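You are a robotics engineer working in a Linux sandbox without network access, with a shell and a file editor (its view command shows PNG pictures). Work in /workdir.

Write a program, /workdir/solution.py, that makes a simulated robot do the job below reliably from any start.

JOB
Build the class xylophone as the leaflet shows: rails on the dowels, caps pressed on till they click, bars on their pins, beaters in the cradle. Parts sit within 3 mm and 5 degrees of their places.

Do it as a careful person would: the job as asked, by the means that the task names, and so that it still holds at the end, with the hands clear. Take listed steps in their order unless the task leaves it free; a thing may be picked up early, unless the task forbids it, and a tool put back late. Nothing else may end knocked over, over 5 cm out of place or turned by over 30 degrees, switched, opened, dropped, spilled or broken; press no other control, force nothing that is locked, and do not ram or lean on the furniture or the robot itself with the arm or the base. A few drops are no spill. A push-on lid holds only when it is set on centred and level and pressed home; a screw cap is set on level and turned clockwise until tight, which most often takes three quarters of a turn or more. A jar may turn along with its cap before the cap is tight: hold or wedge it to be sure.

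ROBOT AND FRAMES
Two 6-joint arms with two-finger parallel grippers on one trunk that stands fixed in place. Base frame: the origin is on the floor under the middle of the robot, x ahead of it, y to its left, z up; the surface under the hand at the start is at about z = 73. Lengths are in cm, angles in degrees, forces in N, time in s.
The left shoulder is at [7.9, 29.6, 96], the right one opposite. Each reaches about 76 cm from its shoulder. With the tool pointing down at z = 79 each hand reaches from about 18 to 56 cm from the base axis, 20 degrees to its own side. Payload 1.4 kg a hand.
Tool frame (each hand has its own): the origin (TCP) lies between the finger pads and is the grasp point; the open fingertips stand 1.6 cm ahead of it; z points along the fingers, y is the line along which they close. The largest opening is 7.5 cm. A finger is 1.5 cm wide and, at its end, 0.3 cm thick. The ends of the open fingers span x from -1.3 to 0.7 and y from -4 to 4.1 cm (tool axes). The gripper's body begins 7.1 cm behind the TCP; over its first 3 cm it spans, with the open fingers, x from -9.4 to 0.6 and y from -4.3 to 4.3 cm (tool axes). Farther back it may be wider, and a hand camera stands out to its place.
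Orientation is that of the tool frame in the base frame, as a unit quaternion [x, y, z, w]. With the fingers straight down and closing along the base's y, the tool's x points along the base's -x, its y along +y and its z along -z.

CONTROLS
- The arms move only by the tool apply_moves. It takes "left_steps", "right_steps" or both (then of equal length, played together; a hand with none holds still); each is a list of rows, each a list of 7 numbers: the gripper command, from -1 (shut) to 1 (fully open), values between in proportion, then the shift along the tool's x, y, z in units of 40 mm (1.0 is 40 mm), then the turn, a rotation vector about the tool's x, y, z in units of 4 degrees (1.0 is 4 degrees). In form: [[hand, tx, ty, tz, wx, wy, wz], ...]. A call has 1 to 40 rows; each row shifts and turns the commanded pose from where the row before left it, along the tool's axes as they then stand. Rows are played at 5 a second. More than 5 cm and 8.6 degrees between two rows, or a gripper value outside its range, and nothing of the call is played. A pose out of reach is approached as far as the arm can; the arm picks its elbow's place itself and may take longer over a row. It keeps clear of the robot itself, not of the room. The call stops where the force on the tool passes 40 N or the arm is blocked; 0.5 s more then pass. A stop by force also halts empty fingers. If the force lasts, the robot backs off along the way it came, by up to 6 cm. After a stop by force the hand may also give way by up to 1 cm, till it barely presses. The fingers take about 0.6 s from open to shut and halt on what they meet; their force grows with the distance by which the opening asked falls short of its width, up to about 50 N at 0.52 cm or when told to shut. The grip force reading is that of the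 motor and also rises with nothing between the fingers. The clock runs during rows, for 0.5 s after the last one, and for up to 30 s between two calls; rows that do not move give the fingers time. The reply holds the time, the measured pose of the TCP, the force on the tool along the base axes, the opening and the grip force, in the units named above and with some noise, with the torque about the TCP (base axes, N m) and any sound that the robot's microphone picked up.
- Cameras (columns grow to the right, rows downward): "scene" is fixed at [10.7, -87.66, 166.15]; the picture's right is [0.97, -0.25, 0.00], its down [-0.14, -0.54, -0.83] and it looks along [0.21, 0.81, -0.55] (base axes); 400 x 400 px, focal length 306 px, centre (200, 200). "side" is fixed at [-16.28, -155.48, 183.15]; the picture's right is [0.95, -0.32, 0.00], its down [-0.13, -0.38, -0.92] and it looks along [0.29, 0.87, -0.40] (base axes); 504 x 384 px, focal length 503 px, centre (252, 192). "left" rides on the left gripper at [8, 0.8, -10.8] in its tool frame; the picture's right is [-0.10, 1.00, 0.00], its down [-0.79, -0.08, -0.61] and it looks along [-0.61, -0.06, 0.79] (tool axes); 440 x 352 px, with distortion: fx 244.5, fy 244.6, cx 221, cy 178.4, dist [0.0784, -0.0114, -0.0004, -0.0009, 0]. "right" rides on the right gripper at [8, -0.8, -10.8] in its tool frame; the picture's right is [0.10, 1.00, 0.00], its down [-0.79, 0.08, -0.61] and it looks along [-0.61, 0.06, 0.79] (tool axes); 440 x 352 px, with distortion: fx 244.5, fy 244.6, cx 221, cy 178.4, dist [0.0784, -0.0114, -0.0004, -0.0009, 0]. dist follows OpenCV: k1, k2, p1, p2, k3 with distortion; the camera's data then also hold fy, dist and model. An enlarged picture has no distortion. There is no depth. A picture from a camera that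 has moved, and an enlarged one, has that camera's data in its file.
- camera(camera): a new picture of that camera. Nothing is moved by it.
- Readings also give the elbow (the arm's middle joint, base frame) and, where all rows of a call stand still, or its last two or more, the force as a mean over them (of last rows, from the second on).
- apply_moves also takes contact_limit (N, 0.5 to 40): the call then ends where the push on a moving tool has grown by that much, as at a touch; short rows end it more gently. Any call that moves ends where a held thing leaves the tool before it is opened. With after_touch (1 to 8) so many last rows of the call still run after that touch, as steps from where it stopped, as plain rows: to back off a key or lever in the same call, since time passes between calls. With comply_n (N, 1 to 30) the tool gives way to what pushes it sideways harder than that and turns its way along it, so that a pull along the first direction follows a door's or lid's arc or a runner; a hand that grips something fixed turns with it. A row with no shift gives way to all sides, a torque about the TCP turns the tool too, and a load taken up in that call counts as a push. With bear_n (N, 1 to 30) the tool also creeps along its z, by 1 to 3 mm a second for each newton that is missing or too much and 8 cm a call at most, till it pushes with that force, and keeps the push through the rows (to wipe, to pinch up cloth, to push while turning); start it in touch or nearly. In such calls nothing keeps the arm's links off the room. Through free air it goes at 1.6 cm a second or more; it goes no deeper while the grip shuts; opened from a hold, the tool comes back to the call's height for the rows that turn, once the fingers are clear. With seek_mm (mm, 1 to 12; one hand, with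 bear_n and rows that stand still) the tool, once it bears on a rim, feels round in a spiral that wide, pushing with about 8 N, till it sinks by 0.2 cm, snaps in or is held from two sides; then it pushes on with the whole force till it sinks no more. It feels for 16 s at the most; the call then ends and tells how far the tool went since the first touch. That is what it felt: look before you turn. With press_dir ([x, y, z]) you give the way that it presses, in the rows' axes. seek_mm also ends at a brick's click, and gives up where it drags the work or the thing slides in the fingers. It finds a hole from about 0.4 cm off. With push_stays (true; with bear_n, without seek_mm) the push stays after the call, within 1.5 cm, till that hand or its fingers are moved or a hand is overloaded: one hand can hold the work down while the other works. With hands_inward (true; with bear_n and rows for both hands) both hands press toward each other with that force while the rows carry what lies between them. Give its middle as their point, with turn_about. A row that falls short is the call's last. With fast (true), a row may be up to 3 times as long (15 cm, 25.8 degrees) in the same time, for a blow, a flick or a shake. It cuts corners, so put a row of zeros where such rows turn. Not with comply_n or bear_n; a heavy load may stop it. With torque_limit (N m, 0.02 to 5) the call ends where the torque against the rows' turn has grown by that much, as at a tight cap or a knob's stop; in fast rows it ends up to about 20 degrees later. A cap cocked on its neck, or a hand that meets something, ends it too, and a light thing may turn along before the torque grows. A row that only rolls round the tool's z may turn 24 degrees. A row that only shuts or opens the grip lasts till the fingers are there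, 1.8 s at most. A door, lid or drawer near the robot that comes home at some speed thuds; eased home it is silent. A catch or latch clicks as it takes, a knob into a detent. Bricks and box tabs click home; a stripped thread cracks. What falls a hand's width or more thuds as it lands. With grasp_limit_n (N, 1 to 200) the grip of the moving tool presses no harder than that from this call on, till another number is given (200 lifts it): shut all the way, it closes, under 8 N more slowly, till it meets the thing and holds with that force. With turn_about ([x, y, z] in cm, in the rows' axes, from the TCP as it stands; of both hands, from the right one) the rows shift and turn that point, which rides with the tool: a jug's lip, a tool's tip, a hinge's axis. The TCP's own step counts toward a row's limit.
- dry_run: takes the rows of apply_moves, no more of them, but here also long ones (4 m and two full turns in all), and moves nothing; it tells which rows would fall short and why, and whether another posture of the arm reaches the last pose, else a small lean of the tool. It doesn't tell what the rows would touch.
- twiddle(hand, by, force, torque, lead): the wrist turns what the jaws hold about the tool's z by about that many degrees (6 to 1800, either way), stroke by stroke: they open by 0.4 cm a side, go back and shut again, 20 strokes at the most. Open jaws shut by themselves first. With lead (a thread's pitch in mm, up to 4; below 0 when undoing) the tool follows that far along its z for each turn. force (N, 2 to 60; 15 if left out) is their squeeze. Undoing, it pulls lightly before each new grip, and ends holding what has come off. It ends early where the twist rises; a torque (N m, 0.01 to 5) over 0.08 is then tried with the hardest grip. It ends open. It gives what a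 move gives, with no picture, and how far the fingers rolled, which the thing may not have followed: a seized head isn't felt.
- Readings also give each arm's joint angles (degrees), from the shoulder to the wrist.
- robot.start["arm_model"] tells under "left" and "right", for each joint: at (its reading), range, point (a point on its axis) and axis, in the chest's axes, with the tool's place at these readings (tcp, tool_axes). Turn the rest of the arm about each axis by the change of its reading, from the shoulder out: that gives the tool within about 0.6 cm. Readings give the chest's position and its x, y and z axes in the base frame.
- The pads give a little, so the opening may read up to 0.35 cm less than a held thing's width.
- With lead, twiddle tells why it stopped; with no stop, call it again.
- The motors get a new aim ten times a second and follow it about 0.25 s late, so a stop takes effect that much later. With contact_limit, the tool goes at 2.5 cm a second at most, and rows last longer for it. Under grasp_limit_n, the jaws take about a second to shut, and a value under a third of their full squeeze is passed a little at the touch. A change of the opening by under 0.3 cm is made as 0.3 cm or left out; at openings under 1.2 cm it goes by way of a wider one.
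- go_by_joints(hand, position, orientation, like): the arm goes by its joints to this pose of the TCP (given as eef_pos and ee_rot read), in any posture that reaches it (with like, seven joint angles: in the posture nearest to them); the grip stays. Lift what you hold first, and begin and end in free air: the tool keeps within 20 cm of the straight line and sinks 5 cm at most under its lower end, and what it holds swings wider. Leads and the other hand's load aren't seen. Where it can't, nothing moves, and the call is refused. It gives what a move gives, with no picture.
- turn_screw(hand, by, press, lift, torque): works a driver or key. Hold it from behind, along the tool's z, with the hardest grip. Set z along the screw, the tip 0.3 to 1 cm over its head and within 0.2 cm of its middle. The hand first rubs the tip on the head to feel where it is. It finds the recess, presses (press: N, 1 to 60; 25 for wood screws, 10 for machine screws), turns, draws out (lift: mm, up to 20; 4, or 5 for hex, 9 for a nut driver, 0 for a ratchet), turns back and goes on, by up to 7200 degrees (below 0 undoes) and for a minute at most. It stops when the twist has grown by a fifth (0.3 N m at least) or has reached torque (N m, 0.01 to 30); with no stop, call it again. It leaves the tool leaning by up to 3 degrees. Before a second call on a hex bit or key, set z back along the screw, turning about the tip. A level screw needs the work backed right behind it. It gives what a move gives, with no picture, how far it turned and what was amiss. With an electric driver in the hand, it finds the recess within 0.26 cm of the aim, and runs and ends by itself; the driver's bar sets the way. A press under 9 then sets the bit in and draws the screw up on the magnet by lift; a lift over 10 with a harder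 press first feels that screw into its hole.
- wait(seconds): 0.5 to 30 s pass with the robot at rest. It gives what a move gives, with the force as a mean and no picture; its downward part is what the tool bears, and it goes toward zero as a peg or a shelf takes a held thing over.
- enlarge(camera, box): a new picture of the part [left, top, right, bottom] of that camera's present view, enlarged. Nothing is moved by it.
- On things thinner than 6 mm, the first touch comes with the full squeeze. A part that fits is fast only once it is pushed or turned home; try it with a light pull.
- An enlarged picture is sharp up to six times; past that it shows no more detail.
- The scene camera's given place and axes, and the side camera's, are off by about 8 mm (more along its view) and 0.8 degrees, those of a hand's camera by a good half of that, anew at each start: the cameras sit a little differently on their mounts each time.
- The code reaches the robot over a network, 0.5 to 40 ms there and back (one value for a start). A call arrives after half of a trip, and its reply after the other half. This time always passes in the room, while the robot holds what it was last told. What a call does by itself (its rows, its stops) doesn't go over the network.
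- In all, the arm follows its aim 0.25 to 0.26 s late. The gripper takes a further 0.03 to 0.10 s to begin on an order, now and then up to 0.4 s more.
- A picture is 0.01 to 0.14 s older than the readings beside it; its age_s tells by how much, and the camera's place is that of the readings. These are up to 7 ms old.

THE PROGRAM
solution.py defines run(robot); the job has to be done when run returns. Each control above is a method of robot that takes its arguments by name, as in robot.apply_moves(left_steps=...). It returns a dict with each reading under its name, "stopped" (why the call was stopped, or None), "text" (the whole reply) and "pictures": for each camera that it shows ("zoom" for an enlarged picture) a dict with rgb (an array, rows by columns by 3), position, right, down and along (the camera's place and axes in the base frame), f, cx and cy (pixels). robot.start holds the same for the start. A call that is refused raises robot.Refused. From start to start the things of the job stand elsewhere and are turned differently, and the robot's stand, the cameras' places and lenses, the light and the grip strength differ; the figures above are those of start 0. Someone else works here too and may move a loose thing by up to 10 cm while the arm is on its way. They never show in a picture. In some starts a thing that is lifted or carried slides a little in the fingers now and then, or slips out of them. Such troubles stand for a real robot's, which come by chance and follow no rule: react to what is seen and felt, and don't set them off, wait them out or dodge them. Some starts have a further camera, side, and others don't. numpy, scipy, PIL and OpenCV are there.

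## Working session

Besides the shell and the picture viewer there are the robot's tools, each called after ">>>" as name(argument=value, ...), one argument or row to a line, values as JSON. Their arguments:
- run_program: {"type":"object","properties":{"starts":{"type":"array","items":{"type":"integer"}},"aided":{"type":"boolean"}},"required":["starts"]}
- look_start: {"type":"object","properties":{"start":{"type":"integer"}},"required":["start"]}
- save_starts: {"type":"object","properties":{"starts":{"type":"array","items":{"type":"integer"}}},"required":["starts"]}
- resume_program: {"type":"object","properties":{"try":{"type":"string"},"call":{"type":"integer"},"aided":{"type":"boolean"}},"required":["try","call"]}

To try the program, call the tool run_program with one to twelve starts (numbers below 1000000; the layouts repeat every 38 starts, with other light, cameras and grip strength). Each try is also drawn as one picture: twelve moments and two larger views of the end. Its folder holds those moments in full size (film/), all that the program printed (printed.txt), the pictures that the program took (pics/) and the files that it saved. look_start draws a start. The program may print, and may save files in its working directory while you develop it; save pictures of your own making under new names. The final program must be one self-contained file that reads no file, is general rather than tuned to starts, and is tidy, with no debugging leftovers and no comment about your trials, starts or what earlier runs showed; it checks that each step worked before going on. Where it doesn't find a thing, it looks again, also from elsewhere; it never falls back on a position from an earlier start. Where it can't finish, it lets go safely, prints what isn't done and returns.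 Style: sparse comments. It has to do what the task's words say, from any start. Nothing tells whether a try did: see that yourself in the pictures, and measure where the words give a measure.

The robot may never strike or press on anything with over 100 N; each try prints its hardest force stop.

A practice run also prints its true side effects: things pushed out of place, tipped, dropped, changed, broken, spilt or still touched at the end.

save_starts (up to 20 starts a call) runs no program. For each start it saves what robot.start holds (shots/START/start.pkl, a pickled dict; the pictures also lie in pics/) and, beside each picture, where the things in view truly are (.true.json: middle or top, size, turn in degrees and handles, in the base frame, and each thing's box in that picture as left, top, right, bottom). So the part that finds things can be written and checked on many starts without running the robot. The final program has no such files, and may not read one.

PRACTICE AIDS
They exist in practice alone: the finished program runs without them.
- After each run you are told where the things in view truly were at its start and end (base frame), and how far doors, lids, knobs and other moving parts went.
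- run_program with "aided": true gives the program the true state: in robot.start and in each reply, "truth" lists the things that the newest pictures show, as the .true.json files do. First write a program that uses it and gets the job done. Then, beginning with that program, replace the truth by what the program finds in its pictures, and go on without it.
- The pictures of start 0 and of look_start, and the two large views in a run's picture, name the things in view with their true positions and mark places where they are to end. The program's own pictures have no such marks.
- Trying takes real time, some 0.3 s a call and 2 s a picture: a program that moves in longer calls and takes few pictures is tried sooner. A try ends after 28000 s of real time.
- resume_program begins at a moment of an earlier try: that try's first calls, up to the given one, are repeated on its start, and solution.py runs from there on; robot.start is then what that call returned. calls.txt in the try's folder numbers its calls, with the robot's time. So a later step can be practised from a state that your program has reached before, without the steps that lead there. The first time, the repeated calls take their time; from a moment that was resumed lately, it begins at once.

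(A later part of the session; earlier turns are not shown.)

```bash
cd /workdir; cat src/e_kit.py src/f_plan.py
```

```text
# ---------------------------------------------------------------- the parts and where they are

TABLE = 73.0
PITCHES = np.arange(-50, 51, 5) * DEG
PAD = 1.25


def spins(axis, degrees):
    return np.array([pose(R=rot(axis * a * DEG)) for a in degrees])


class Part:
    """A part: T is its pose (None while unknown), rest its pose on a flat top, and mark its plainest spot.

    patch is the length, width and height of what shows in its colour.
    pinches lists where the fingers may close on it (middle, axis, cost), and depth how far past they reach;
    spare is how far each stands off it before.
    guide is the height over its place at which it meets its pins or dowels; keys are the points that meet them.
    """

    def __init__(self, kind):
        self.kind, self.T, self.fitted, self.rest, self.mark = kind, None, False, np.eye(4), np.zeros(3)
        self.turns, self.rolls, self.colour, self.spare = spins(Z, (0, 180)), None, "red", 0.75
        if kind == "rail":
            self.shape, self.keys = rail_shape(), np.outer((1, -1), X * RAIL_HOLE)
            self.pinches = [(np.array([i * PIN_PITCH, 0, 2.3]), X, cost)
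                            for i, cost in ((0, 0.5), (1, 0.1), (-1, 0.1), (2, 0.2), (-2, 0.2))]
            self.width, self.depth, self.guide = PIN_PITCH + 0.38, 0.6, DOWEL_TOP - WALL_TOP
            self.patch, self.spare = (26, 1.14, FELT_TOP), 0.5
        elif kind == "cap":
            self.shape, self.keys = cap_shape(), np.zeros((1, 3))
            self.turns, self.rolls = spins(Z, range(0, 360, 15)), Z
            self.pinches = [(apply(T, (x, 0, z)), T[:3, 1], cost) for T in self.turns[:12]
                            for x, z, cost in ((0, 0.85, 0), (0.25, 1.25, 1.5), (-0.25, 1.25, 1.5))]
            self.width, self.depth, self.guide = 1.56, 0.55, DOWEL_TOP - WALL_TOP - RAIL_TOP
            self.colour, self.patch = "black", (1.56, 1.56, 0.8)
        elif kind == "beater":
            self.shape, self.keys = beater_shape(), np.outer((1, -1), X * 7.5)
            self.turns, self.rolls = spins(X, (0, 10, -10, 20, -20)), X
            self.pinches = [(X * x, Y, 0.03 * abs(x - 2)) for x in (2, -1, -4)]
            self.width, self.depth, self.guide = 1.1, 0.62, 1.0
            self.rest, self.mark = pose(Z * 0.87, rot(-Y * 1.9 * DEG)), X * 9.9
            self.patch = (2.4, 2.4, 1.2)
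        else:
            index = BARS.index(kind)
            self.shape, self.keys = bar_shape(index), np.outer((1, -1), X * 0.553 * bar_length(index) / 2)
            self.pinches = [(np.array([x, 0, 0.55]), Y, 0.25 * abs(x)) for x in (0, 2, -2)]
            self.width, self.depth, self.guide = 2.48, 0.25, PIN_TOP - FELT_TOP
            self.colour, self.patch = kind, (bar_length(index), 2.48, 0.8)
        self.shades, self.last = [self.colour] + ["felt"] * (self.colour == "red"), None
        self.name = kind + " bar" if kind in BARS else kind
        points = np.vstack([s.edges[:, 0] for s in self.shape])
        self.cloud = points[np.unique(np.rint(points / 0.5), axis=0, return_index=True)[1]]

    @property
    def firm(self):
        return self.fitted and self.kind in ("rail", "cap")

    def gripped(self, gap):
        return self.width - 0.45 < gap < self.width + 0.2

    def lose(self, near=None):
        self.T, self.fitted, self.last = None, False, self.T[:3, 3] if near is None else near

    def misses(self, T, target):
        """How far its keys are, when it is at T, from theirs at the target."""
        return apply(T, self.keys) - apply(target, self.keys)

    def doubts(self, T):
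        """The likely and the possible error of a guess at its pose."""
        if self.kind == "cap":
            return spread((0.4, 0.4, 0.05), (0.5, 0.5, 15)), spread((0.5, 0.5, 0.3), (6, 6, 20))
        if self.kind == "beater":
            return spread((0.4, 0.4, 0.08), (0.3, 0.3, 4)), spread(0.5, 7)
        return spread((0.6, 0.4, 0.06), (0.5, 0.3, 2), T), spread((0.8, 0.5, 0.5), (14, 5, 3), T)

    def grips(self, T):
        """Tool poses, in its own axes, that pinch it when it lies at T, and what speaks against each."""
        grips, costs, up = [], [], T[2, :3]
        for (middle, axis, cost), sign in itertools.product(self.pinches, (1, -1)):
            if abs(axis @ up) < 0.3:
                y = sign * axis
                down = unit((up @ y) * y - up)
                for pitch in PITCHES:
                    z = rot(-y * pitch) @ down
                    pad = middle - down * (0.35 * np.cos(pitch) + 0.6 * abs(np.sin(pitch)) - self.depth)
                    grips.append(pose(pad - PAD * z, np.c_[np.cross(y, z), y, z]))
                    costs.append(cost + 2 * abs(axis @ up))
        return np.array(grips).reshape(-1, 4, 4), np.array(costs)


def finger_cloud(backs):
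    """Points on a finger, so far back from its end, with its pad at y = 0."""
    points = []
    for back in backs:
        far, thick = -0.65 - 0.75 * back, max(0.3 + 0.18 * back, 0.46 * back - 0.5)
        for share in np.linspace(0, 1, 5 + int(1.5 * back)):
            points += [(0.62 + share * (far - 0.7), y, 1.6 - back) for y in (0, thick * (1 - 0.7 * share))]
    return np.array(points)


FINGER_END, MIRROR = finger_cloud(np.r_[0:3:0.4]), np.array([[(1, 1, 1)], [(1, -1, 1)]])


@functools.lru_cache
def hand_cloud(gap, ends=True):
    """Points on the fingers, the gripper's body and its camera, in the tool's axes."""
    fingers = (finger_cloud(np.r_[0 if ends else 3:9:0.75]) + Y * gap / 2) * MIRROR
    body = itertools.product(np.linspace(-9.4, 1, 8), np.linspace(-5, 5, 7), (-7, -11, -16))
    camera = np.array(list(itertools.product((-2.4, -0.8, 0.8, 2.4), (-3, -1.5, 0, 1.5, 3), (0.3, -2.6))))
    return np.vstack([*fingers, list(body), camera @ rot(-Y * 38 * DEG).T + (8, 0, -10.8)])


class Relief:
    """How high a scene reaches over each spot of the table."""

    CELL, CORNER, SIZE = 0.1, np.array([5, -75]), np.array([950, 1500])

    def __init__(self, scene):
        self.tops = {0: np.zeros(self.SIZE, np.float32)}
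        for solid, T in ((solid, T) for solids, T in scene for solid in solids):
            cells = self.cells(apply(T, solid.corners))
            area = tuple(map(slice, cells.min(0), cells.max(0) + 1))
            x, y = (index * self.CELL + corner for index, corner in zip(np.ogrid[area], self.CORNER))
            top, bottom = np.inf, -np.inf
            for a, b, c, d in solid.planes @ inv(T):
                height = (a * x + d + b * y).astype(np.float32) / np.float32(-c if abs(c) > 1e-6 else -1e-6)
                top, bottom = (np.minimum(top, height), bottom) if c > -1e-6 else (top, np.maximum(bottom, height))
            self.tops[0][area] = np.maximum(self.tops[0][area], np.where(top > bottom, top, 0))

    def cells(self, points):
        return np.clip(np.rint((points[..., :2] - self.CORNER) / self.CELL).astype(int), 0, self.SIZE - 1)

    def gaps(self, poses, points, margin=0):
        """For each pose, how far these points stay over all that lies within the margin around them."""
        if margin not in self.tops:
            self.tops[margin] = cv2.dilate(self.tops[0], np.ones((2 * round(margin / self.CELL) + 1,) * 2))
        P = points.reshape(-1, 3) @ np.swapaxes(poses[..., :3, :3], -1, -2) + poses[..., None, :3, 3]
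        gaps = P[..., 2] - self.tops[margin][tuple(np.moveaxis(self.cells(P), -1, 0))]
        return gaps.reshape(poses.shape[:-2] + points.shape[:-1]).min(-1)


class Kit:
    """The box on its board (T), and the parts."""

    def __init__(self):
        self.T, self.box, self.board = None, box_shape(), board_shape()
        self.parts = [Part(kind) for kind in ("rail",) * 2 + ("cap",) * 4 + BARS + ("beater",) * 2]
        leaflet = [(x + lean * z, y, z) for x, lean in ((14.5, 0.36), (40, 0)) for y in (-23, 23) for z in (-1.2, 32)]
        self.around = [block((-60, 60), (-90, 90), (-5, -BOARD_THICKNESS), "table"), Solid(leaflet, "paper")]

    def steps(self):
        """The leaflet's steps, in order: the kind of part and its place in the box's axes."""
        for a, b in (DOWELS[:2], DOWELS[2:]):
            yield "rail", flat((a[0] + b[0]) / 2, 0, WALL_TOP, np.arctan2(a[1] - b[1], a[0] - b[0]))
        for x, y in DOWELS:
            yield "cap", flat(x, y, WALL_TOP + RAIL_TOP)
        for i, colour in enumerate(BARS):
            yield colour, flat(MIDDLE, (3.5 - i) * BAR_PITCH, WALL_TOP + FELT_TOP)
        for x in NOTCHES:
            yield "beater", flat(x, 0, CRADLE_AXIS, -90 * DEG)

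    def landmarks(self):
        """What stands firmly enough to tell where a camera is."""
        return [(self.box + self.board, self.T)] + [(p.shape, p.T) for p in self.parts if p.firm]

    def others(self, *but):
        return [(p.shape, p.T) for p in self.parts if p.T is not None and not p.firm and p not in but]

    def obstacles(self, but=None):
        return self.landmarks() + self.others(but) + [(self.around, self.T)]

    def guesses(self, part, P, visible):
        """Poses of the part that would give a patch of its colour at the points P, the likeliest first."""
        length, width, height = part.patch
        middle, (variances, axes) = P.mean(0), np.linalg.eigh(np.cov(P[:, :2].T))
        axis, (across, along) = np.r_[axes[:, 1], 0], np.sqrt(12 * np.maximum(variances, 0))
        if not (0.45 * width < across < 1.5 * width + 0.3 and 0.4 * length < along < length + 2):
            return []
        if length < 3 and not all(visible(middle + 1.3 * d) for d in (X, -X, Y, -Y)):
            return []
        if part.kind == "cap":
            lying = pose(middle) @ spins(Z, range(0, 360, 45)) @ pose(-X * height, rot(Y * 90 * DEG))
            return [pose(middle - Z * height), *lying]
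        if part.kind == "beater":
            x, y, _ = apply(inv(self.T), middle)
            if abs(x - part.mark[0]) < 3 and abs(abs(y) - REST_Y) < 1.5:
                return [self.T @ flat(0, np.sign(y) * REST_Y, REST_AXIS)]
            return list(pose(middle) @ spins(Z, range(0, 360, 15)) @ pose(R=part.rest[:3, :3]) @ pose(-part.mark))
        reach = (P - middle) @ axis
        ends = [end - way * length / 2 for end, way in ((reach.min(), -1), (reach.max(), 1))
                if visible(middle + axis * (end + way))]
        if not ends or np.ptp(ends) > 2.5:
            return []
        return [flat(*middle + axis * np.mean(ends) - Z * height, np.arctan2(axis[1], axis[0]))]

    def spots(self, part, rest):
        """Poses at which the part, resting like this, can be set down: on the bare board, or a rail across the box."""
        grid = itertools.product(np.arange(-17, 8, 3), np.arange(-33, 34, 3), np.arange(-180, 180, 30) * DEG)
        spots = np.array([flat(x, y, 0, yaw) for x, y, yaw in grid]) @ rest
        points = np.einsum("nij,kj->nki", spots[:, :2, :3], part.cloud[::3]) + spots[:, None, :2, 3]
        edge = 0.8 if part.kind == "rail" else 2.0
        free = (np.abs(points - (-4.3, 0)) < (16.5 - edge, 38 - edge)).all((1, 2))
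        free &= (np.abs(points) > (12.3, 18.3)).any(2).all(1)
        spots, points = spots[free], points[free]
        others = [apply(inv(self.T) @ p.T, p.cloud)[:, :2] for p in self.parts if p.T is not None and p is not part]
        spots = spots[cKDTree(np.vstack(others)).query(points, distance_upper_bound=2)[0].min(1) > 1.5]
        if part.kind == "rail":
            spots = np.vstack([spots, flat(MIDDLE, 0, WALL_TOP, 90 * DEG) @ part.turns])
        return self.T @ spots


# ---------------------------------------------------------------- choosing arms, grips and ways

Move = namedtuple("Move", "cost arm grip spares target")
HOVER = 4.5


def effort(arm, T):
    """How awkward these tool poses are for the arm, with the lift above them; infinite out of reach."""
    q = arm.cal.joints(np.array([T, T + HOVER * np.outer((0, 0, 1, 0), (0, 0, 0, 1))]))
    least, stretch = slack(arm.side, q).min(0), np.clip(-q[..., 2].min(0) / (30 * DEG) - 1, 0, None)
    lean = np.arccos(np.clip(-T[..., 2, 2], -1, 1))
    cost = (lean / (33 * DEG)) ** 3 + 1.5 * np.clip(1 - least / (15 * DEG), 0, 1) ** 2 + 2 * stretch ** 2
    return np.where((least > 1.5 * DEG) & (lean < 52 * DEG), cost + 0.6 * np.abs(T[..., 2, 0] + 0.2), np.inf)


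def room(relief, part, poses, spares=(-0.1, 0.1, 0.3, 0.5, 0.8, 1.1, 1.5)):
    """For each tool pose on the part, how far each finger can stand off it; -1 where the hand doesn't fit."""
    ends = (FINGER_END + np.outer(np.add(spares, part.width / 2), Y)[:, None]) * MIRROR[:, None]
    free = relief.gaps(poses, ends) > -0.1
    free &= relief.gaps(poses, hand_cloud(part.width + 1, False), 0.5)[:, None, None] > 0.6
    return np.r_[-1, spares][np.cumprod(free, -1).sum(-1)]


def hidden(arm, T, point):
    """Whether the robot's plate hides the point from the camera, at these tool poses."""
    back = inv(arm.cal.base(arm.cal.x))
    (x, _, z), point = np.moveaxis((back @ T @ arm.eye)[..., :3, 3], -1, 0), apply(back, point) - 1.3 * X
    return (x - point[0]) * (PLATE.high[2] - point[2]) < (PLATE.high[0] - point[0]) * np.maximum(z - point[2], PLATE.high[2] - point[2])


def best_move(relief, arms, part, T, targets, shunned=()):
    """The easiest way to take the part from T to one of the targets in one grip, or None."""
    grips, costs = part.grips(T)
    moves = []
    for arm in arms:
        table = costs + effort(arm, T @ grips) + effort(arm, targets[:, None] @ grips)
        table += sum(0.5 * np.exp(-((grips - grip) ** 2).sum((1, 2)) / 0.1) for other, grip in shunned if other is arm)
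        table += 1.5 * hidden(arm, T @ grips, apply(T, part.mark))
        useful = np.isfinite(table).any(0)
        if not useful.any():
            continue
        free = room(relief, part, T @ grips[useful])
        table = table[:, useful] + np.where(free.min(1) > -1, 2 * np.clip(1 - free.min(1) / 1.1, 0, None) ** 2, np.inf)
        t, g = np.unravel_index(np.argsort(table, None)[:min(np.isfinite(table).sum(), 600)], table.shape)
        fitting = room(relief, part, targets[t] @ grips[useful][g], [0.1]).min(1) > 0
        for t, g in zip(t[fitting][:1], g[fitting]):
            moves.append(Move(table[t, g], arm, grips[useful][g], np.clip(free[g] / 2, 0.1, part.spare), targets[t]))
    return min(moves, key=lambda move: move.cost, default=None)


def reach_costs(arms, part, T, spots, others):
    """For each spot, the least effort of one grip (as for a part lying at T) that serves it and one of the others."""
    grips, costs = part.grips(T)
    best = np.full(len(spots), np.inf)
    for arm in arms:
        fixed = costs + effort(arm, others[:, None] @ grips).min(0, initial=np.inf)
        useful = np.argsort(fixed)[:min(np.isfinite(fixed).sum(), 80)]
        best = np.minimum(best, (fixed[useful] + effort(arm, spots[:, None] @ grips[useful])).min(1, initial=np.inf))
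    return best


def plan(kit, arms, part, targets, shunned=()):
    """The next move that brings the part to one of the targets: at once, or by way of a spot on the board."""
    relief = Relief(kit.obstacles(part))
    best = best_move(relief, arms, part, part.T, targets, shunned)
    if best and best.cost < 3.5:
        return best
    spots = kit.spots(part, part.rest)
    if not len(spots):
        return best
    ranks = reach_costs(arms, part, part.T, spots, part.T[None]) + reach_costs(arms, part, spots[0], spots, targets)
    ranks += 0.01 * np.linalg.norm(spots[:, :3, 3] - part.T[:3, 3], axis=1)
    for k in np.argsort(ranks)[:min(np.isfinite(ranks).sum(), 12)]:
        if best and ranks[k] + 2 >= best.cost:
            break
        first = best_move(relief, arms, part, part.T, spots[k][None], shunned)
        second = first and best_move(relief, arms, part, spots[k], targets)
        if second and (not best or first.cost + second.cost + 2 < best.cost):
            best = first._replace(cost=first.cost + second.cost + 2)
    return best


def nearest_spot(kit, arm):
    """Where the arm can most easily set down what it holds."""
    part = arm.holds
    spots = kit.spots(part, part.rest)
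    costs = effort(arm, spots @ arm.grip) + 0.03 * np.linalg.norm(spots[:, :3, 3] - arm.T[:3, 3], axis=1)
    spots = spots[np.argsort(costs)[:np.isfinite(costs).sum()]]
    for spot in spots[room(Relief(kit.obstacles(part)), part, spots @ arm.grip, [0.5]).min(1) > 0]:
        return spot
    raise Trouble(f"there is no room to set the {part.name} down")


def view(arm, point, height):
    """A tool pose that high over the point from which the camera sees it past the fingers; None if out of reach."""
    bearing = np.arctan2(point[1] - 30 * arm.side, point[0] - 6)
    angles = np.array(list(itertools.product(np.arange(-75, 76, 15), np.arange(-35, 41, 5)))) * DEG
    poses = np.array([tool((0, 0, point[2] + height), yaw, pitch) for yaw, pitch in angles])
    cameras = poses @ arm.eye
    rays = cameras[:, :3, :3] @ (0, -0.25, 1)
    poses[:, :2, 3] = (point - cameras[:, :3, 3] + rays * (cameras[:, 2, 3:] - point[2]) / rays[:, 2:])[:, :2]
    cost = np.abs(angles - (0.3 * bearing, 0)) @ (0.4, 1)
    cost += sum(hidden(arm, poses, point - X * back) for back in (0, 3, 6))
    cost[arm.slack(poses) < 5 * DEG] = np.inf
    return poses[cost.argmin()] if np.isfinite(cost).any() else None


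def route(kit, arm, goal):
    """Tool poses from here to the goal: up, across as low as is safe, and down."""
    start, part = arm.T, arm.holds
    cloud, relief = hand_cloud(round(max(arm.gap, arm.opening), 1))[::2], Relief(kit.obstacles(part))
    if part:
        cloud = np.vstack([cloud, apply(inv(arm.grip), part.cloud)])
    least = min(arm.slack(start), arm.slack(goal), 1 * DEG) - 0.5 * DEG
    for height in np.arange(min(start[2, 3], goal[2, 3]), 104, 1.5):
        up, down = arm.ascent(start, height), arm.ascent(goal, height)[::-1]
        a, b = up[-1], down[0]
        qa, qb = arm.cal.joints(np.array([a, b]))
        length = np.linalg.norm(b[:3, 3] - a[:3, 3])
        rows = max(length / 3.5, np.abs(qb - qa).max() / (6.5 * DEG)) / (0.5 if part else 0.7)
        shares = 0.5 - 0.5 * np.cos(np.linspace(0, np.pi, int(rows) + 2))
        arc = np.array([arm.cal.tool(q) for q in qa + np.outer(shares, qb - qa)])
        chord = a[:3, 3] + np.outer(shares, b[:3, 3] - a[:3, 3])
        for bulge in ((0, 0, 0), (1, 1, 0), (1, 1, 1)):
            across = arc.copy()
            across[:, :3, 3] = chord + bulge * (arc[:, :3, 3] - chord)
            path, lowest = up[1:] + list(across) + down[1:], (cloud @ across[:, 2, :3].T + across[:, 2, 3]).min()
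            if lowest > kit.T[2, 3] + 2.6 and relief.gaps(across, cloud, 1.3).min() > 1.3:
                if arm.slack(np.array(path)).min() > least:
                    return path
    raise Trouble("no free way for the arm")
```

```bash
cd /workdir; cat src/g_eyes.py src/h_job.py
```

```text
# ---------------------------------------------------------------- looking

class Eyes:
    """Keeps the arms' calibrations and the parts' poses up to date from the hands' cameras."""

    def __init__(self, kit):
        self.kit = kit

    def hand(self, arm, T, held=True):
        scene = [(hand_shade(round(arm.gap, 1)), T), ([PLATE], T @ inv(arm.T) @ arm.cal.base(arm.cal.x))]
        return scene + [(arm.holds.shape, T @ inv(arm.grip))] if held and arm.holds else scene

    def find_camera(self, arm):
        """Finds how the camera sits on the hand, from the open fingertips in its picture."""
        gap, here = round(arm.gap, 1), np.eye(4)
        pic = arm.photo(apply(arm.T, Z * 0.5), 2.4)
        match = Match([pic], arm.mount, [(fingertips(gap), here)], [], arm.mount[:3, 3], spread(0.45, 0.4),
                      [(hand_shade(gap, False), here)])
        return match.share, inv(match.moved(here)) @ arm.mount

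    def find_box(self, arm):
        """Looks for the box's brown from above and sets the arm's calibration roughly by it; tells whether it is seen."""
        pic, camera = arm.photo(), arm.T @ arm.eye
        x, y = np.mgrid[10:90:0.5, -60:60:0.5]
        P = apply(inv(camera), np.dstack([x, y, np.full_like(x, TABLE + 3.5)]))
        uv, free = pic.project(P), render(pic, camera, self.hand(arm, arm.T))[0] != "hand"
        seen = pic.inside(uv) & (P[..., 2] > 5) & (sample(ndimage.minimum_filter(free, 15).astype(np.float32), uv) > 0.5)
        light, red, yellow = np.moveaxis(sample(pic.tones, uv), -1, 0)
        bright = seen & (light >= np.percentile(light[seen], 70))
        light, red, yellow = (a - np.median(a[bright]) for a in (light, red, yellow))
        brown = (light < -0.3) & (red > 0.12) & (red < 0.75) & (yellow > 0)
        evidence = np.where(brown, 1, np.where(light < -0.3, -0.3, -1)).astype(np.float32) * seen
        best, grid = (300, None), np.dstack([*np.mgrid[-22:22.1:0.5, -22:22.1:0.5], np.zeros((89, 89))])
        for yaw in np.arange(-30, 31, 5) * DEG:
            outside = (np.abs(grid @ rot(Z * yaw))[..., :2] - (10.8, 16.75)).max(-1)
            kernel = np.where(outside < 0, 1, -0.7 * (outside < 2.5)).astype(np.float32)
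            score = cv2.filter2D(evidence, -1, kernel, borderType=cv2.BORDER_CONSTANT) / 4 - 60 * abs(yaw)
            k = np.unravel_index(score.argmax(), score.shape)
            if score[k] > best[0]:
                best = score[k], flat(x[k], y[k], TABLE + BOARD_THICKNESS, yaw)
        box = best[1]
        if box is None:
            return False
        if self.kit.T is None:
            self.kit.T = pose(box[:3, 3])
        H = np.eye(6)
        H[:3, 3:] = np.cross(box[:3, 3] - arm.T[:3, 3], np.eye(3))
        H = H[[0, 1, 5]] / np.array([[1.5], [1.5], [5 * DEG]])
        arm.cal.learn(arm.q, self.kit.T @ inv(box) @ arm.T, H.T @ H)
        return self.find_arm(arm, [pic])

    def find_arm(self, arm, pics):
        """Finds where the tool truly is, from the box, the board and the fitted parts in its pictures.

        The farther that is from where it should be, the more edges have to speak for it.
        """
        best = None
        for extra in (spread(0.08, 0.2), spread(0.6, 2)):
            T, cov = arm.T, 2 * arm.cal.doubt(arm.q) + extra
            for _ in range(3):
                match = Match(pics, T @ arm.eye, self.kit.landmarks(), self.hand(arm, T), T[:3, 3], cov,
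                              self.kit.others(arm.holds))
                T, cov = inv(match.moved(np.eye(4))) @ T, spread(0.3, 1)
                if np.linalg.norm(match.shift * (1, 1, 1, 20, 20, 20)) < 0.6 or match.count < 80:
                    break
            surprise = arm.cal.surprise(arm.q, T, match.info)
            if match.share > 0.5 and match.count > min(25 + 4 * surprise, 130) and (not best or match.count > 1.15 * best[0]):
                best = match.count, T, match.info
                if match.share > 0.7:
                    break
        if best:
            arm.cal.learn(arm.q, *best[1:])
        return bool(best)

    def look(self, arm, point=None, zoom=2.5):
        arm.settle()
        pics = [arm.photo()] + ([] if point is None else [arm.photo(point, zoom)])
        self.find_arm(arm, pics)
        return pics

    def match(self, arm, pics, part, T, cov):
        """The part's pose near T that suits the pictures best, and the share of its outline seen there."""
        held = part is arm.holds
        others = self.kit.landmarks() + self.kit.others(part, arm.holds) + self.hand(arm, arm.T, not held)
        pivot = apply(arm.T, Z * PAD) if held else apply(T, part.mark)
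        match = Match(pics, arm.T @ arm.eye, [(part.shape, T)], others, pivot, cov)
        if part.rolls is not None:
            axis = T[:3, :3] @ part.rolls
            match.shift[3:] -= (match.shift[3:] @ axis) * axis
        return match.moved(T), match.share * (match.count >= 10)

    def either(self, arm, pics, part, T, likely, possible):
        """Matches with the likely spread, and with the wider one if that leaves doubt."""
        found, share = self.match(arm, pics, part, T, likely)
        if share < 0.8:
            other, _ = self.match(arm, pics, part, T, possible)
            other, better = self.match(arm, pics, part, other, 0.2 * possible)
            if better > share + 0.1:
                return other, better
        return found, share

    def patches(self, arm, pic, part):
        """For each patch of the part's colour that nothing known explains, a list of the poses that it suggests."""
        camera = arm.T @ arm.eye
        expected, ground = render(pic, camera, self.kit.obstacles(part) + self.hand(arm, arm.T))
        free = ~ndimage.binary_dilation(np.isin(expected, part.shades + ["hand"]), iterations=3)
        mask = ndimage.binary_fill_holes(coloured(pic, expected, part.colour) & free & ~np.isin(expected, ("", "paper")))
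        rays = pic.rays(np.indices(pic.size).T.astype(float)) @ camera[:3, :3].T
        size = (ground - camera[2, 3]) / np.minimum(rays[..., 2], -0.01) / pic.f
        core = ndimage.distance_transform_edt(mask) * size > 0.45
        labels, count = ndimage.label(ndimage.binary_closing(mask, iterations=2) if part.kind == "rail" else core)

        def visible(P):
            uv = pic.project(apply(inv(camera), P))
            return pic.inside(uv, 1) and free[int(uv[1]), int(uv[0])]

        for pixels in (labels == k + 1 for k in range(count)):
            if part.kind != "rail":
                pixels = mask & (ndimage.distance_transform_edt(~pixels) * size < 0.55)
            levels, counts = np.unique(ground[pixels].round(1), return_counts=True)
            guesses = []
            for level in levels[np.argsort(-counts)[:2]] if pixels.sum() > 20 else ():
                P = camera[:3, 3] + rays[pixels] * (level + part.patch[2] - camera[2, 3]) / rays[pixels][:, 2:]
                if 17 < P[:, 0].mean() < 85:
                    guesses += self.kit.guesses(part, P, visible)
            if guesses:
                yield guesses

    def detect(self, arm, pics, part):
        """The part's likeliest pose anywhere in the first picture, and the share of its outline seen there."""
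        best = None, 0
        for guesses in self.patches(arm, pics[0], part):
            close = pics[:1] + ([arm.photo(apply(guesses[0], part.mark), 4.5)] if part.patch[0] < 3 else [])
            for T in guesses:
                found = self.either(arm, close, part, T, *part.doubts(T))
                best = max(best, found, key=lambda f: f[1] - 0.1 * (f is found and T is not guesses[0]))
                if best[1] > 0.85:
                    return best
        return best

    def gone(self, arm, pic, part):
        """Whether the picture plainly shows the part's spot, with neither its colour nor its outline."""
        camera, scene = arm.T @ arm.eye, self.kit.obstacles(part) + self.hand(arm, arm.T)
        mark = apply(part.T, part.mark)
        if not pic.inside(pic.project(apply(inv(camera), mark)), 10) or unit(mark - camera[:3, 3])[2] > -0.6:
            return False
        expected, heights = render(pic, camera, scene + [(part.shape, part.T)])
        own = np.isin(expected, part.shades) & (heights > render(pic, camera, scene)[1])
        own &= ~ndimage.binary_dilation(expected == "hand", iterations=6)
        near = ndimage.binary_dilation(coloured(pic, expected, part.colour), iterations=4)
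        if own.sum() < 100 or near[own].mean() > 0.4:
            return False
        return self.match(arm, [pic], part, part.T, part.doubts(part.T)[0])[1] < 0.5

    def scan(self, arm, pics, least=0.78):
        """Forgets the loose parts that have gone from their spots, and looks for all whose poses are unknown."""
        parts, absent = [p for p in self.kit.parts if not p.fitted and p is not arm.holds], set()
        for part in parts:
            if part.T is not None and self.gone(arm, pics[0], part):
                part.lose()
        for part in parts:
            if part.T is None and part.kind not in absent:
                T, share = self.detect(arm, pics, part)
                if share > least:
                    part.T = T
                else:
                    absent.add(part.kind)

    def see_lying(self, arm, part, around=False):
        """Looks at a part where it is thought to lie, or also around; tells whether it is seen."""
        pics = self.look(arm, apply(part.T, part.mark))
        T, share = self.either(arm, pics, part, part.T, spread((0.3, 0.3, 0.08), (0.5, 0.5, 3)), spread((1, 1, 0.4), 6))
        if around and share < 0.8:
            T, share = max((T, share), self.detect(arm, pics, part), key=lambda found: found[1] + 0.1 * (found[0] is T))
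        if share > 0.55:
            part.T = T
        if around:
            self.scan(arm, pics)
        return share > 0.55 and part.T is not None

    def see_held(self, arm, target):
        """Looks at how the part sits between the fingers, and at its target; tells whether it is held."""
        part, point = arm.holds, apply(arm.T, Z * PAD)
        if part.kind == "rail":
            point = min(apply(target, part.keys + Z * 2), key=lambda key: np.linalg.norm(key - point))
        pics = self.look(arm, point)
        likely, possible = spread((0.08, 0.06, 0.08), (0.7, 1.2, 0.7), arm.T), spread((0.6, 0.1, 0.6), (2, 12, 2), arm.T)
        T, share = self.either(arm, pics, part, arm.T @ inv(arm.grip), likely, possible)
        if share > 0.5:
            arm.grip = inv(T) @ arm.T
        return share > 0.5


# ---------------------------------------------------------------- the job

class Job:
    def __init__(self, robot):
        self.kit = Kit()
        self.eyes = Eyes(self.kit)
        self.arms = [Arm(robot, "left"), Arm(robot, "right")]
        self.shunned = []

    def home(self, arm):
        return tool((26, 47 * arm.side, 95), 40 * DEG * arm.side, 10 * DEG)

    def park(self, arm):
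        if np.linalg.norm(arm.T[:3, 3] - self.home(arm)[:3, 3]) > 8:
            arm.run(route(self.kit, arm, self.home(arm)))

    def find_bearings(self, arm):
        """Finds how the arm's camera sits, and then where the box is."""
        found = []
        for T in [self.home(arm)] + [tool((x, y * arm.side, 95), 0, 5 * DEG) for x, y in ((30, 35), (30, 25), (38, 42))]:
            arm.swing(T)
            found.append(self.eyes.find_camera(arm))
            if found[-1][0] > 0.8:
                break
        arm.eye = max(found, key=lambda f: f[0])[1]
        for x, y in ((30, 8), (34, 20), (34, -4), (40, 10), (30, 32)):
            arm.swing(tool((x, y * arm.side, 97), 0, 5 * DEG))
            if self.eyes.find_box(arm):
                return
        raise Trouble("the box isn't seen")

    def travel(self, arm, goal, opening=0):
        self.park(self.arms[arm is self.arms[0]])
        if 0 < opening < arm.opening:
            arm.fingers(opening)
        arm.run(route(self.kit, arm, goal))
        if opening > arm.opening:
            arm.fingers(opening)
        arm.anchor()

    def look_at(self, point, height=19, least=0.78):
        arm = self.arms[int(point[1] < self.kit.T[1, 3])]
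        goal = view(arm, point, height)
        if goal is not None:
            with contextlib.suppress(Trouble):
                self.travel(arm, goal, 7.5)
                self.eyes.scan(arm, self.eyes.look(arm), least)

    def survey(self):
        for arm in self.arms:
            arm.swing(self.home(arm))
        for arm in self.arms:
            self.find_bearings(arm)
            for x, y in ((-16, 8), (-15, 30), (9, 35)):
                self.look_at(apply(self.kit.T, (x, y * arm.side, 0)))
            self.park(arm)

    def search(self, parts):
        """Looks all over till these parts are found: first where one was last, and in the end from closer by."""
        grid = [(19, 32), (5, 48), (-17, 46), (-22, 26), (-23, 6), (-6, 8), (6, 8), (-4, 28)]
        points = [apply(self.kit.T, (x, y * side, 0)) for x, y in grid for side in (-1, 1)]
        last = [np.r_[p.last[:2], self.kit.T[2, 3]] for p in parts if p.T is None and p.last is not None][:1]
        if last:
            points = last + sorted(points, key=lambda point: np.linalg.norm(point - last[0]))
        for (height, least), point in itertools.product(((19, 0.72), (13, 0.6)), points):
            if all(p.T is not None for p in parts):
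                return
            self.look_at(point, height, least)
        for part in parts:
            part.last = None

    def find_again(self, arm, part):
        """Looks at the part that the arm has come for; it may have been moved meanwhile."""
        before = part.T
        if not self.eyes.see_lying(arm, part, around=True):
            part.lose(before[:3, 3])
            raise Trouble(f"the {part.name} isn't where it was")
        if np.linalg.norm(diff(part.T, before) * (1, 1, 1, 10, 10, 10)) > 1.2:
            raise Trouble(f"the {part.name} has moved")

    def pick(self, part, move):
        arm, mark, opening = move.arm, apply(part.T, part.mark), part.width + move.spares.sum()
        approach = move.grip @ pose(Y * (move.spares[0] - move.spares[1]) / 2)
        hover = shifted(part.T @ approach, Z * HOVER)
        outlook = view(arm, mark, 15) if hidden(arm, hover, mark) else None
        self.travel(arm, hover if outlook is None else outlook, opening)
        self.find_again(arm, part)
        if outlook is not None:
            self.travel(arm, shifted(part.T @ approach, Z * HOVER))
            self.eyes.look(arm)
        self.shunned.append((part, arm, move.grip))
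        arm.line(shifted(part.T @ approach, Z * 1.8), 0.7)
        if not arm.lower(part.T @ approach):
            raise Trouble(f"the fingers don't get down around the {part.name}")
        self.eyes.see_lying(arm, part)
        grip = inv(part.T) @ arm.T
        grip = grip @ pose(Y * apply(inv(grip) @ move.grip, Z * PAD)[1])
        arm.fingers(0)
        if not part.gripped(arm.gap):
            raise Trouble(f"the fingers didn't close on the {part.name}")
        arm.holds, arm.grip = part, grip
        arm.rise(2.5)

    def offset(self, arm, target):
        return arm.holds.misses(arm.T @ inv(arm.grip), target)

    def check_hold(self, arm, target):
        if not (arm.holds.gripped(arm.gap) and self.eyes.see_held(arm, target)):
            raise Trouble(f"the {arm.holds.name} isn't seen between the fingers")
        if arm.slack(target @ arm.grip) < 0:
            raise Trouble(f"the {arm.holds.name} has slid in the fingers")

    def sink(self, arm, target, guide):
        """Lets the held part down onto its pins or dowels and leans on it lightly; tells whether it slid over them."""
        def height():
            return self.offset(arm, target)[:, 2].mean()

        arm.lower(shifted(target @ arm.grip, Z * (guide - 0.5)), free=False)
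        for force in (3, 6):
            if height() > guide - 0.4:
                arm.bear(-Z * force)
        return height() < guide - 0.4

    def lower_onto(self, arm, target):
        """Brings the held part down over its pins or dowels, as far as it goes freely."""
        guide = arm.holds.guide
        self.check_hold(arm, target)
        if np.abs(self.offset(arm, shifted(target, Z * (guide + 2)))).max() > 0.8:
            arm.line(shifted(target @ arm.grip, Z * (guide + 2)), 0.7)
        for aside in [(0, 0, 0)] * 3 + [rot(Z * a * DEG) @ X * 0.15 for a in (0, 180, 90, 270)]:
            aim = shifted(target, aside)
            arm.lower(shifted(aim @ arm.grip, Z * (guide + 0.6)))
            self.check_hold(arm, target)
            if self.sink(arm, aim, guide):
                arm.lower(target @ arm.grip, free=False)
                self.check_hold(arm, target)
                miss = np.abs(self.offset(arm, target))
                if miss[:, :2].max() < 0.45 and miss[:, 2].max() < 0.8:
                    return
            arm.rise(guide + 1.5 - self.offset(arm, target)[:, 2].min())
        raise Trouble(f"the {arm.holds.name} doesn't go on")

    def press(self, arm):
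        """Presses down harder and harder till it clicks, or the hand begins to tip."""
        start = arm.T
        with contextlib.suppress(Trouble):
            for force in (10, 16, 21, 25, 29, 33, 37, 41):
                if not arm.clicked and np.linalg.norm(diff(arm.T, start)[3:]) < 5 * DEG:
                    arm.bear(-Z * force)
        arm.bear(-Z * 0)

    def let_go(self, arm):
        part, arm.holds = arm.holds, None
        arm.fingers(part.width + 0.4)
        arm.rise(HOVER)

    def put_on(self, arm, target):
        part, arm.clicked = arm.holds, False
        self.travel(arm, shifted(target @ arm.grip, Z * (part.guide + 2)))
        self.lower_onto(arm, target)
        if part.kind == "cap":
            self.press(arm)
        part.T = target
        self.let_go(arm)
        if part.kind == "cap":
            fitted = arm.clicked
        else:
            relief = Relief(self.kit.obstacles())
            arm.fingers(next((w for w in (6, 4.5, 3) if relief.gaps(arm.T, hand_cloud(w), 0.5) > 0.5), arm.opening))
            fitted = self.eyes.see_lying(arm, part) and (np.abs(part.misses(part.T, target)) < (0.35, 0.35, 0.45)).all()
        if not fitted:
            raise Trouble(f"the {part.name} isn't seated")
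        part.T, part.fitted = target, True

    def set_down(self, arm, spot):
        self.travel(arm, shifted(spot @ arm.grip, Z * HOVER))
        self.eyes.see_held(arm, spot)
        arm.line(shifted(spot @ arm.grip, Z * 1.2), 0.7)
        arm.lower(shifted(spot @ arm.grip, -Z * 0.1), free=False)
        arm.holds.T = spot
        self.let_go(arm)

    def recover(self, arm):
        """Gets the hand empty and clear again after a step that went wrong."""
        for _ in range(3):
            with contextlib.suppress(Trouble):
                if arm.holds:
                    arm.fingers(0)
                    if not arm.holds.gripped(arm.gap):
                        arm.holds.lose(arm.T[:3, 3])
                        arm.holds = None
                if arm.holds:
                    self.set_down(arm, nearest_spot(self.kit, arm))
                elif arm.T[2, 3] < self.kit.T[2, 3] + 11:
                    arm.fingers(max(arm.opening, arm.gap + 0.5))
                    arm.rise(HOVER)
                return
        raise Trouble(f"the {arm.hand} arm doesn't get clear")

    def choose(self, kind, targets):
        """The part of this kind that is easiest to bring to the targets, and its next move."""
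        parts = [p for p in self.kit.parts if p.kind == kind and not p.fitted]
        self.search(parts + [p for p in self.kit.parts if p.last is not None])
        known = [p for p in parts if p.T is not None]
        there = [p for p in known if np.linalg.norm(p.T[:3, 3] - targets[0, :3, 3]) < 2.5]
        moves = [(p, plan(self.kit, self.arms, p, targets, [s[1:] for s in self.shunned if s[0] is p]))
                 for p in there or known]
        if not any(move for _, move in moves):
            raise Trouble(f"the {parts[0].name} " + ("can't be taken where it lies" if known else "isn't found"))
        return min((m for m in moves if m[1]), key=lambda m: m[1].cost)

    def fit(self, kind, place):
        targets = self.kit.T @ place @ Part(kind).turns
        self.shunned = []
        for _ in range(12):
            part, move = self.choose(kind, targets)
            try:
                self.pick(part, move)
                if any(np.allclose(move.target, T) for T in targets):
                    return self.put_on(move.arm, move.target)
                self.set_down(move.arm, move.target)
            except Trouble:
                self.recover(move.arm)
        raise Trouble(f"the {part.name} doesn't get to its place")

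    def build(self):
        self.survey()
        self.search(self.kit.parts)
        for kind, place in self.kit.steps():
            self.fit(kind, place)

    def finish(self):
        for arm in self.arms:
            with contextlib.suppress(Trouble):
                if self.kit.T is not None:
                    self.recover(arm)
                    self.park(arm)


def run(robot):
    job = Job(robot)
    try:
        job.build()
    except Trouble as trouble:
        left = ", ".join(part.name for part in job.kit.parts if not part.fitted)
        print(f"Not finished: {trouble}. Still to be fitted: {left}.")
    job.finish()
```

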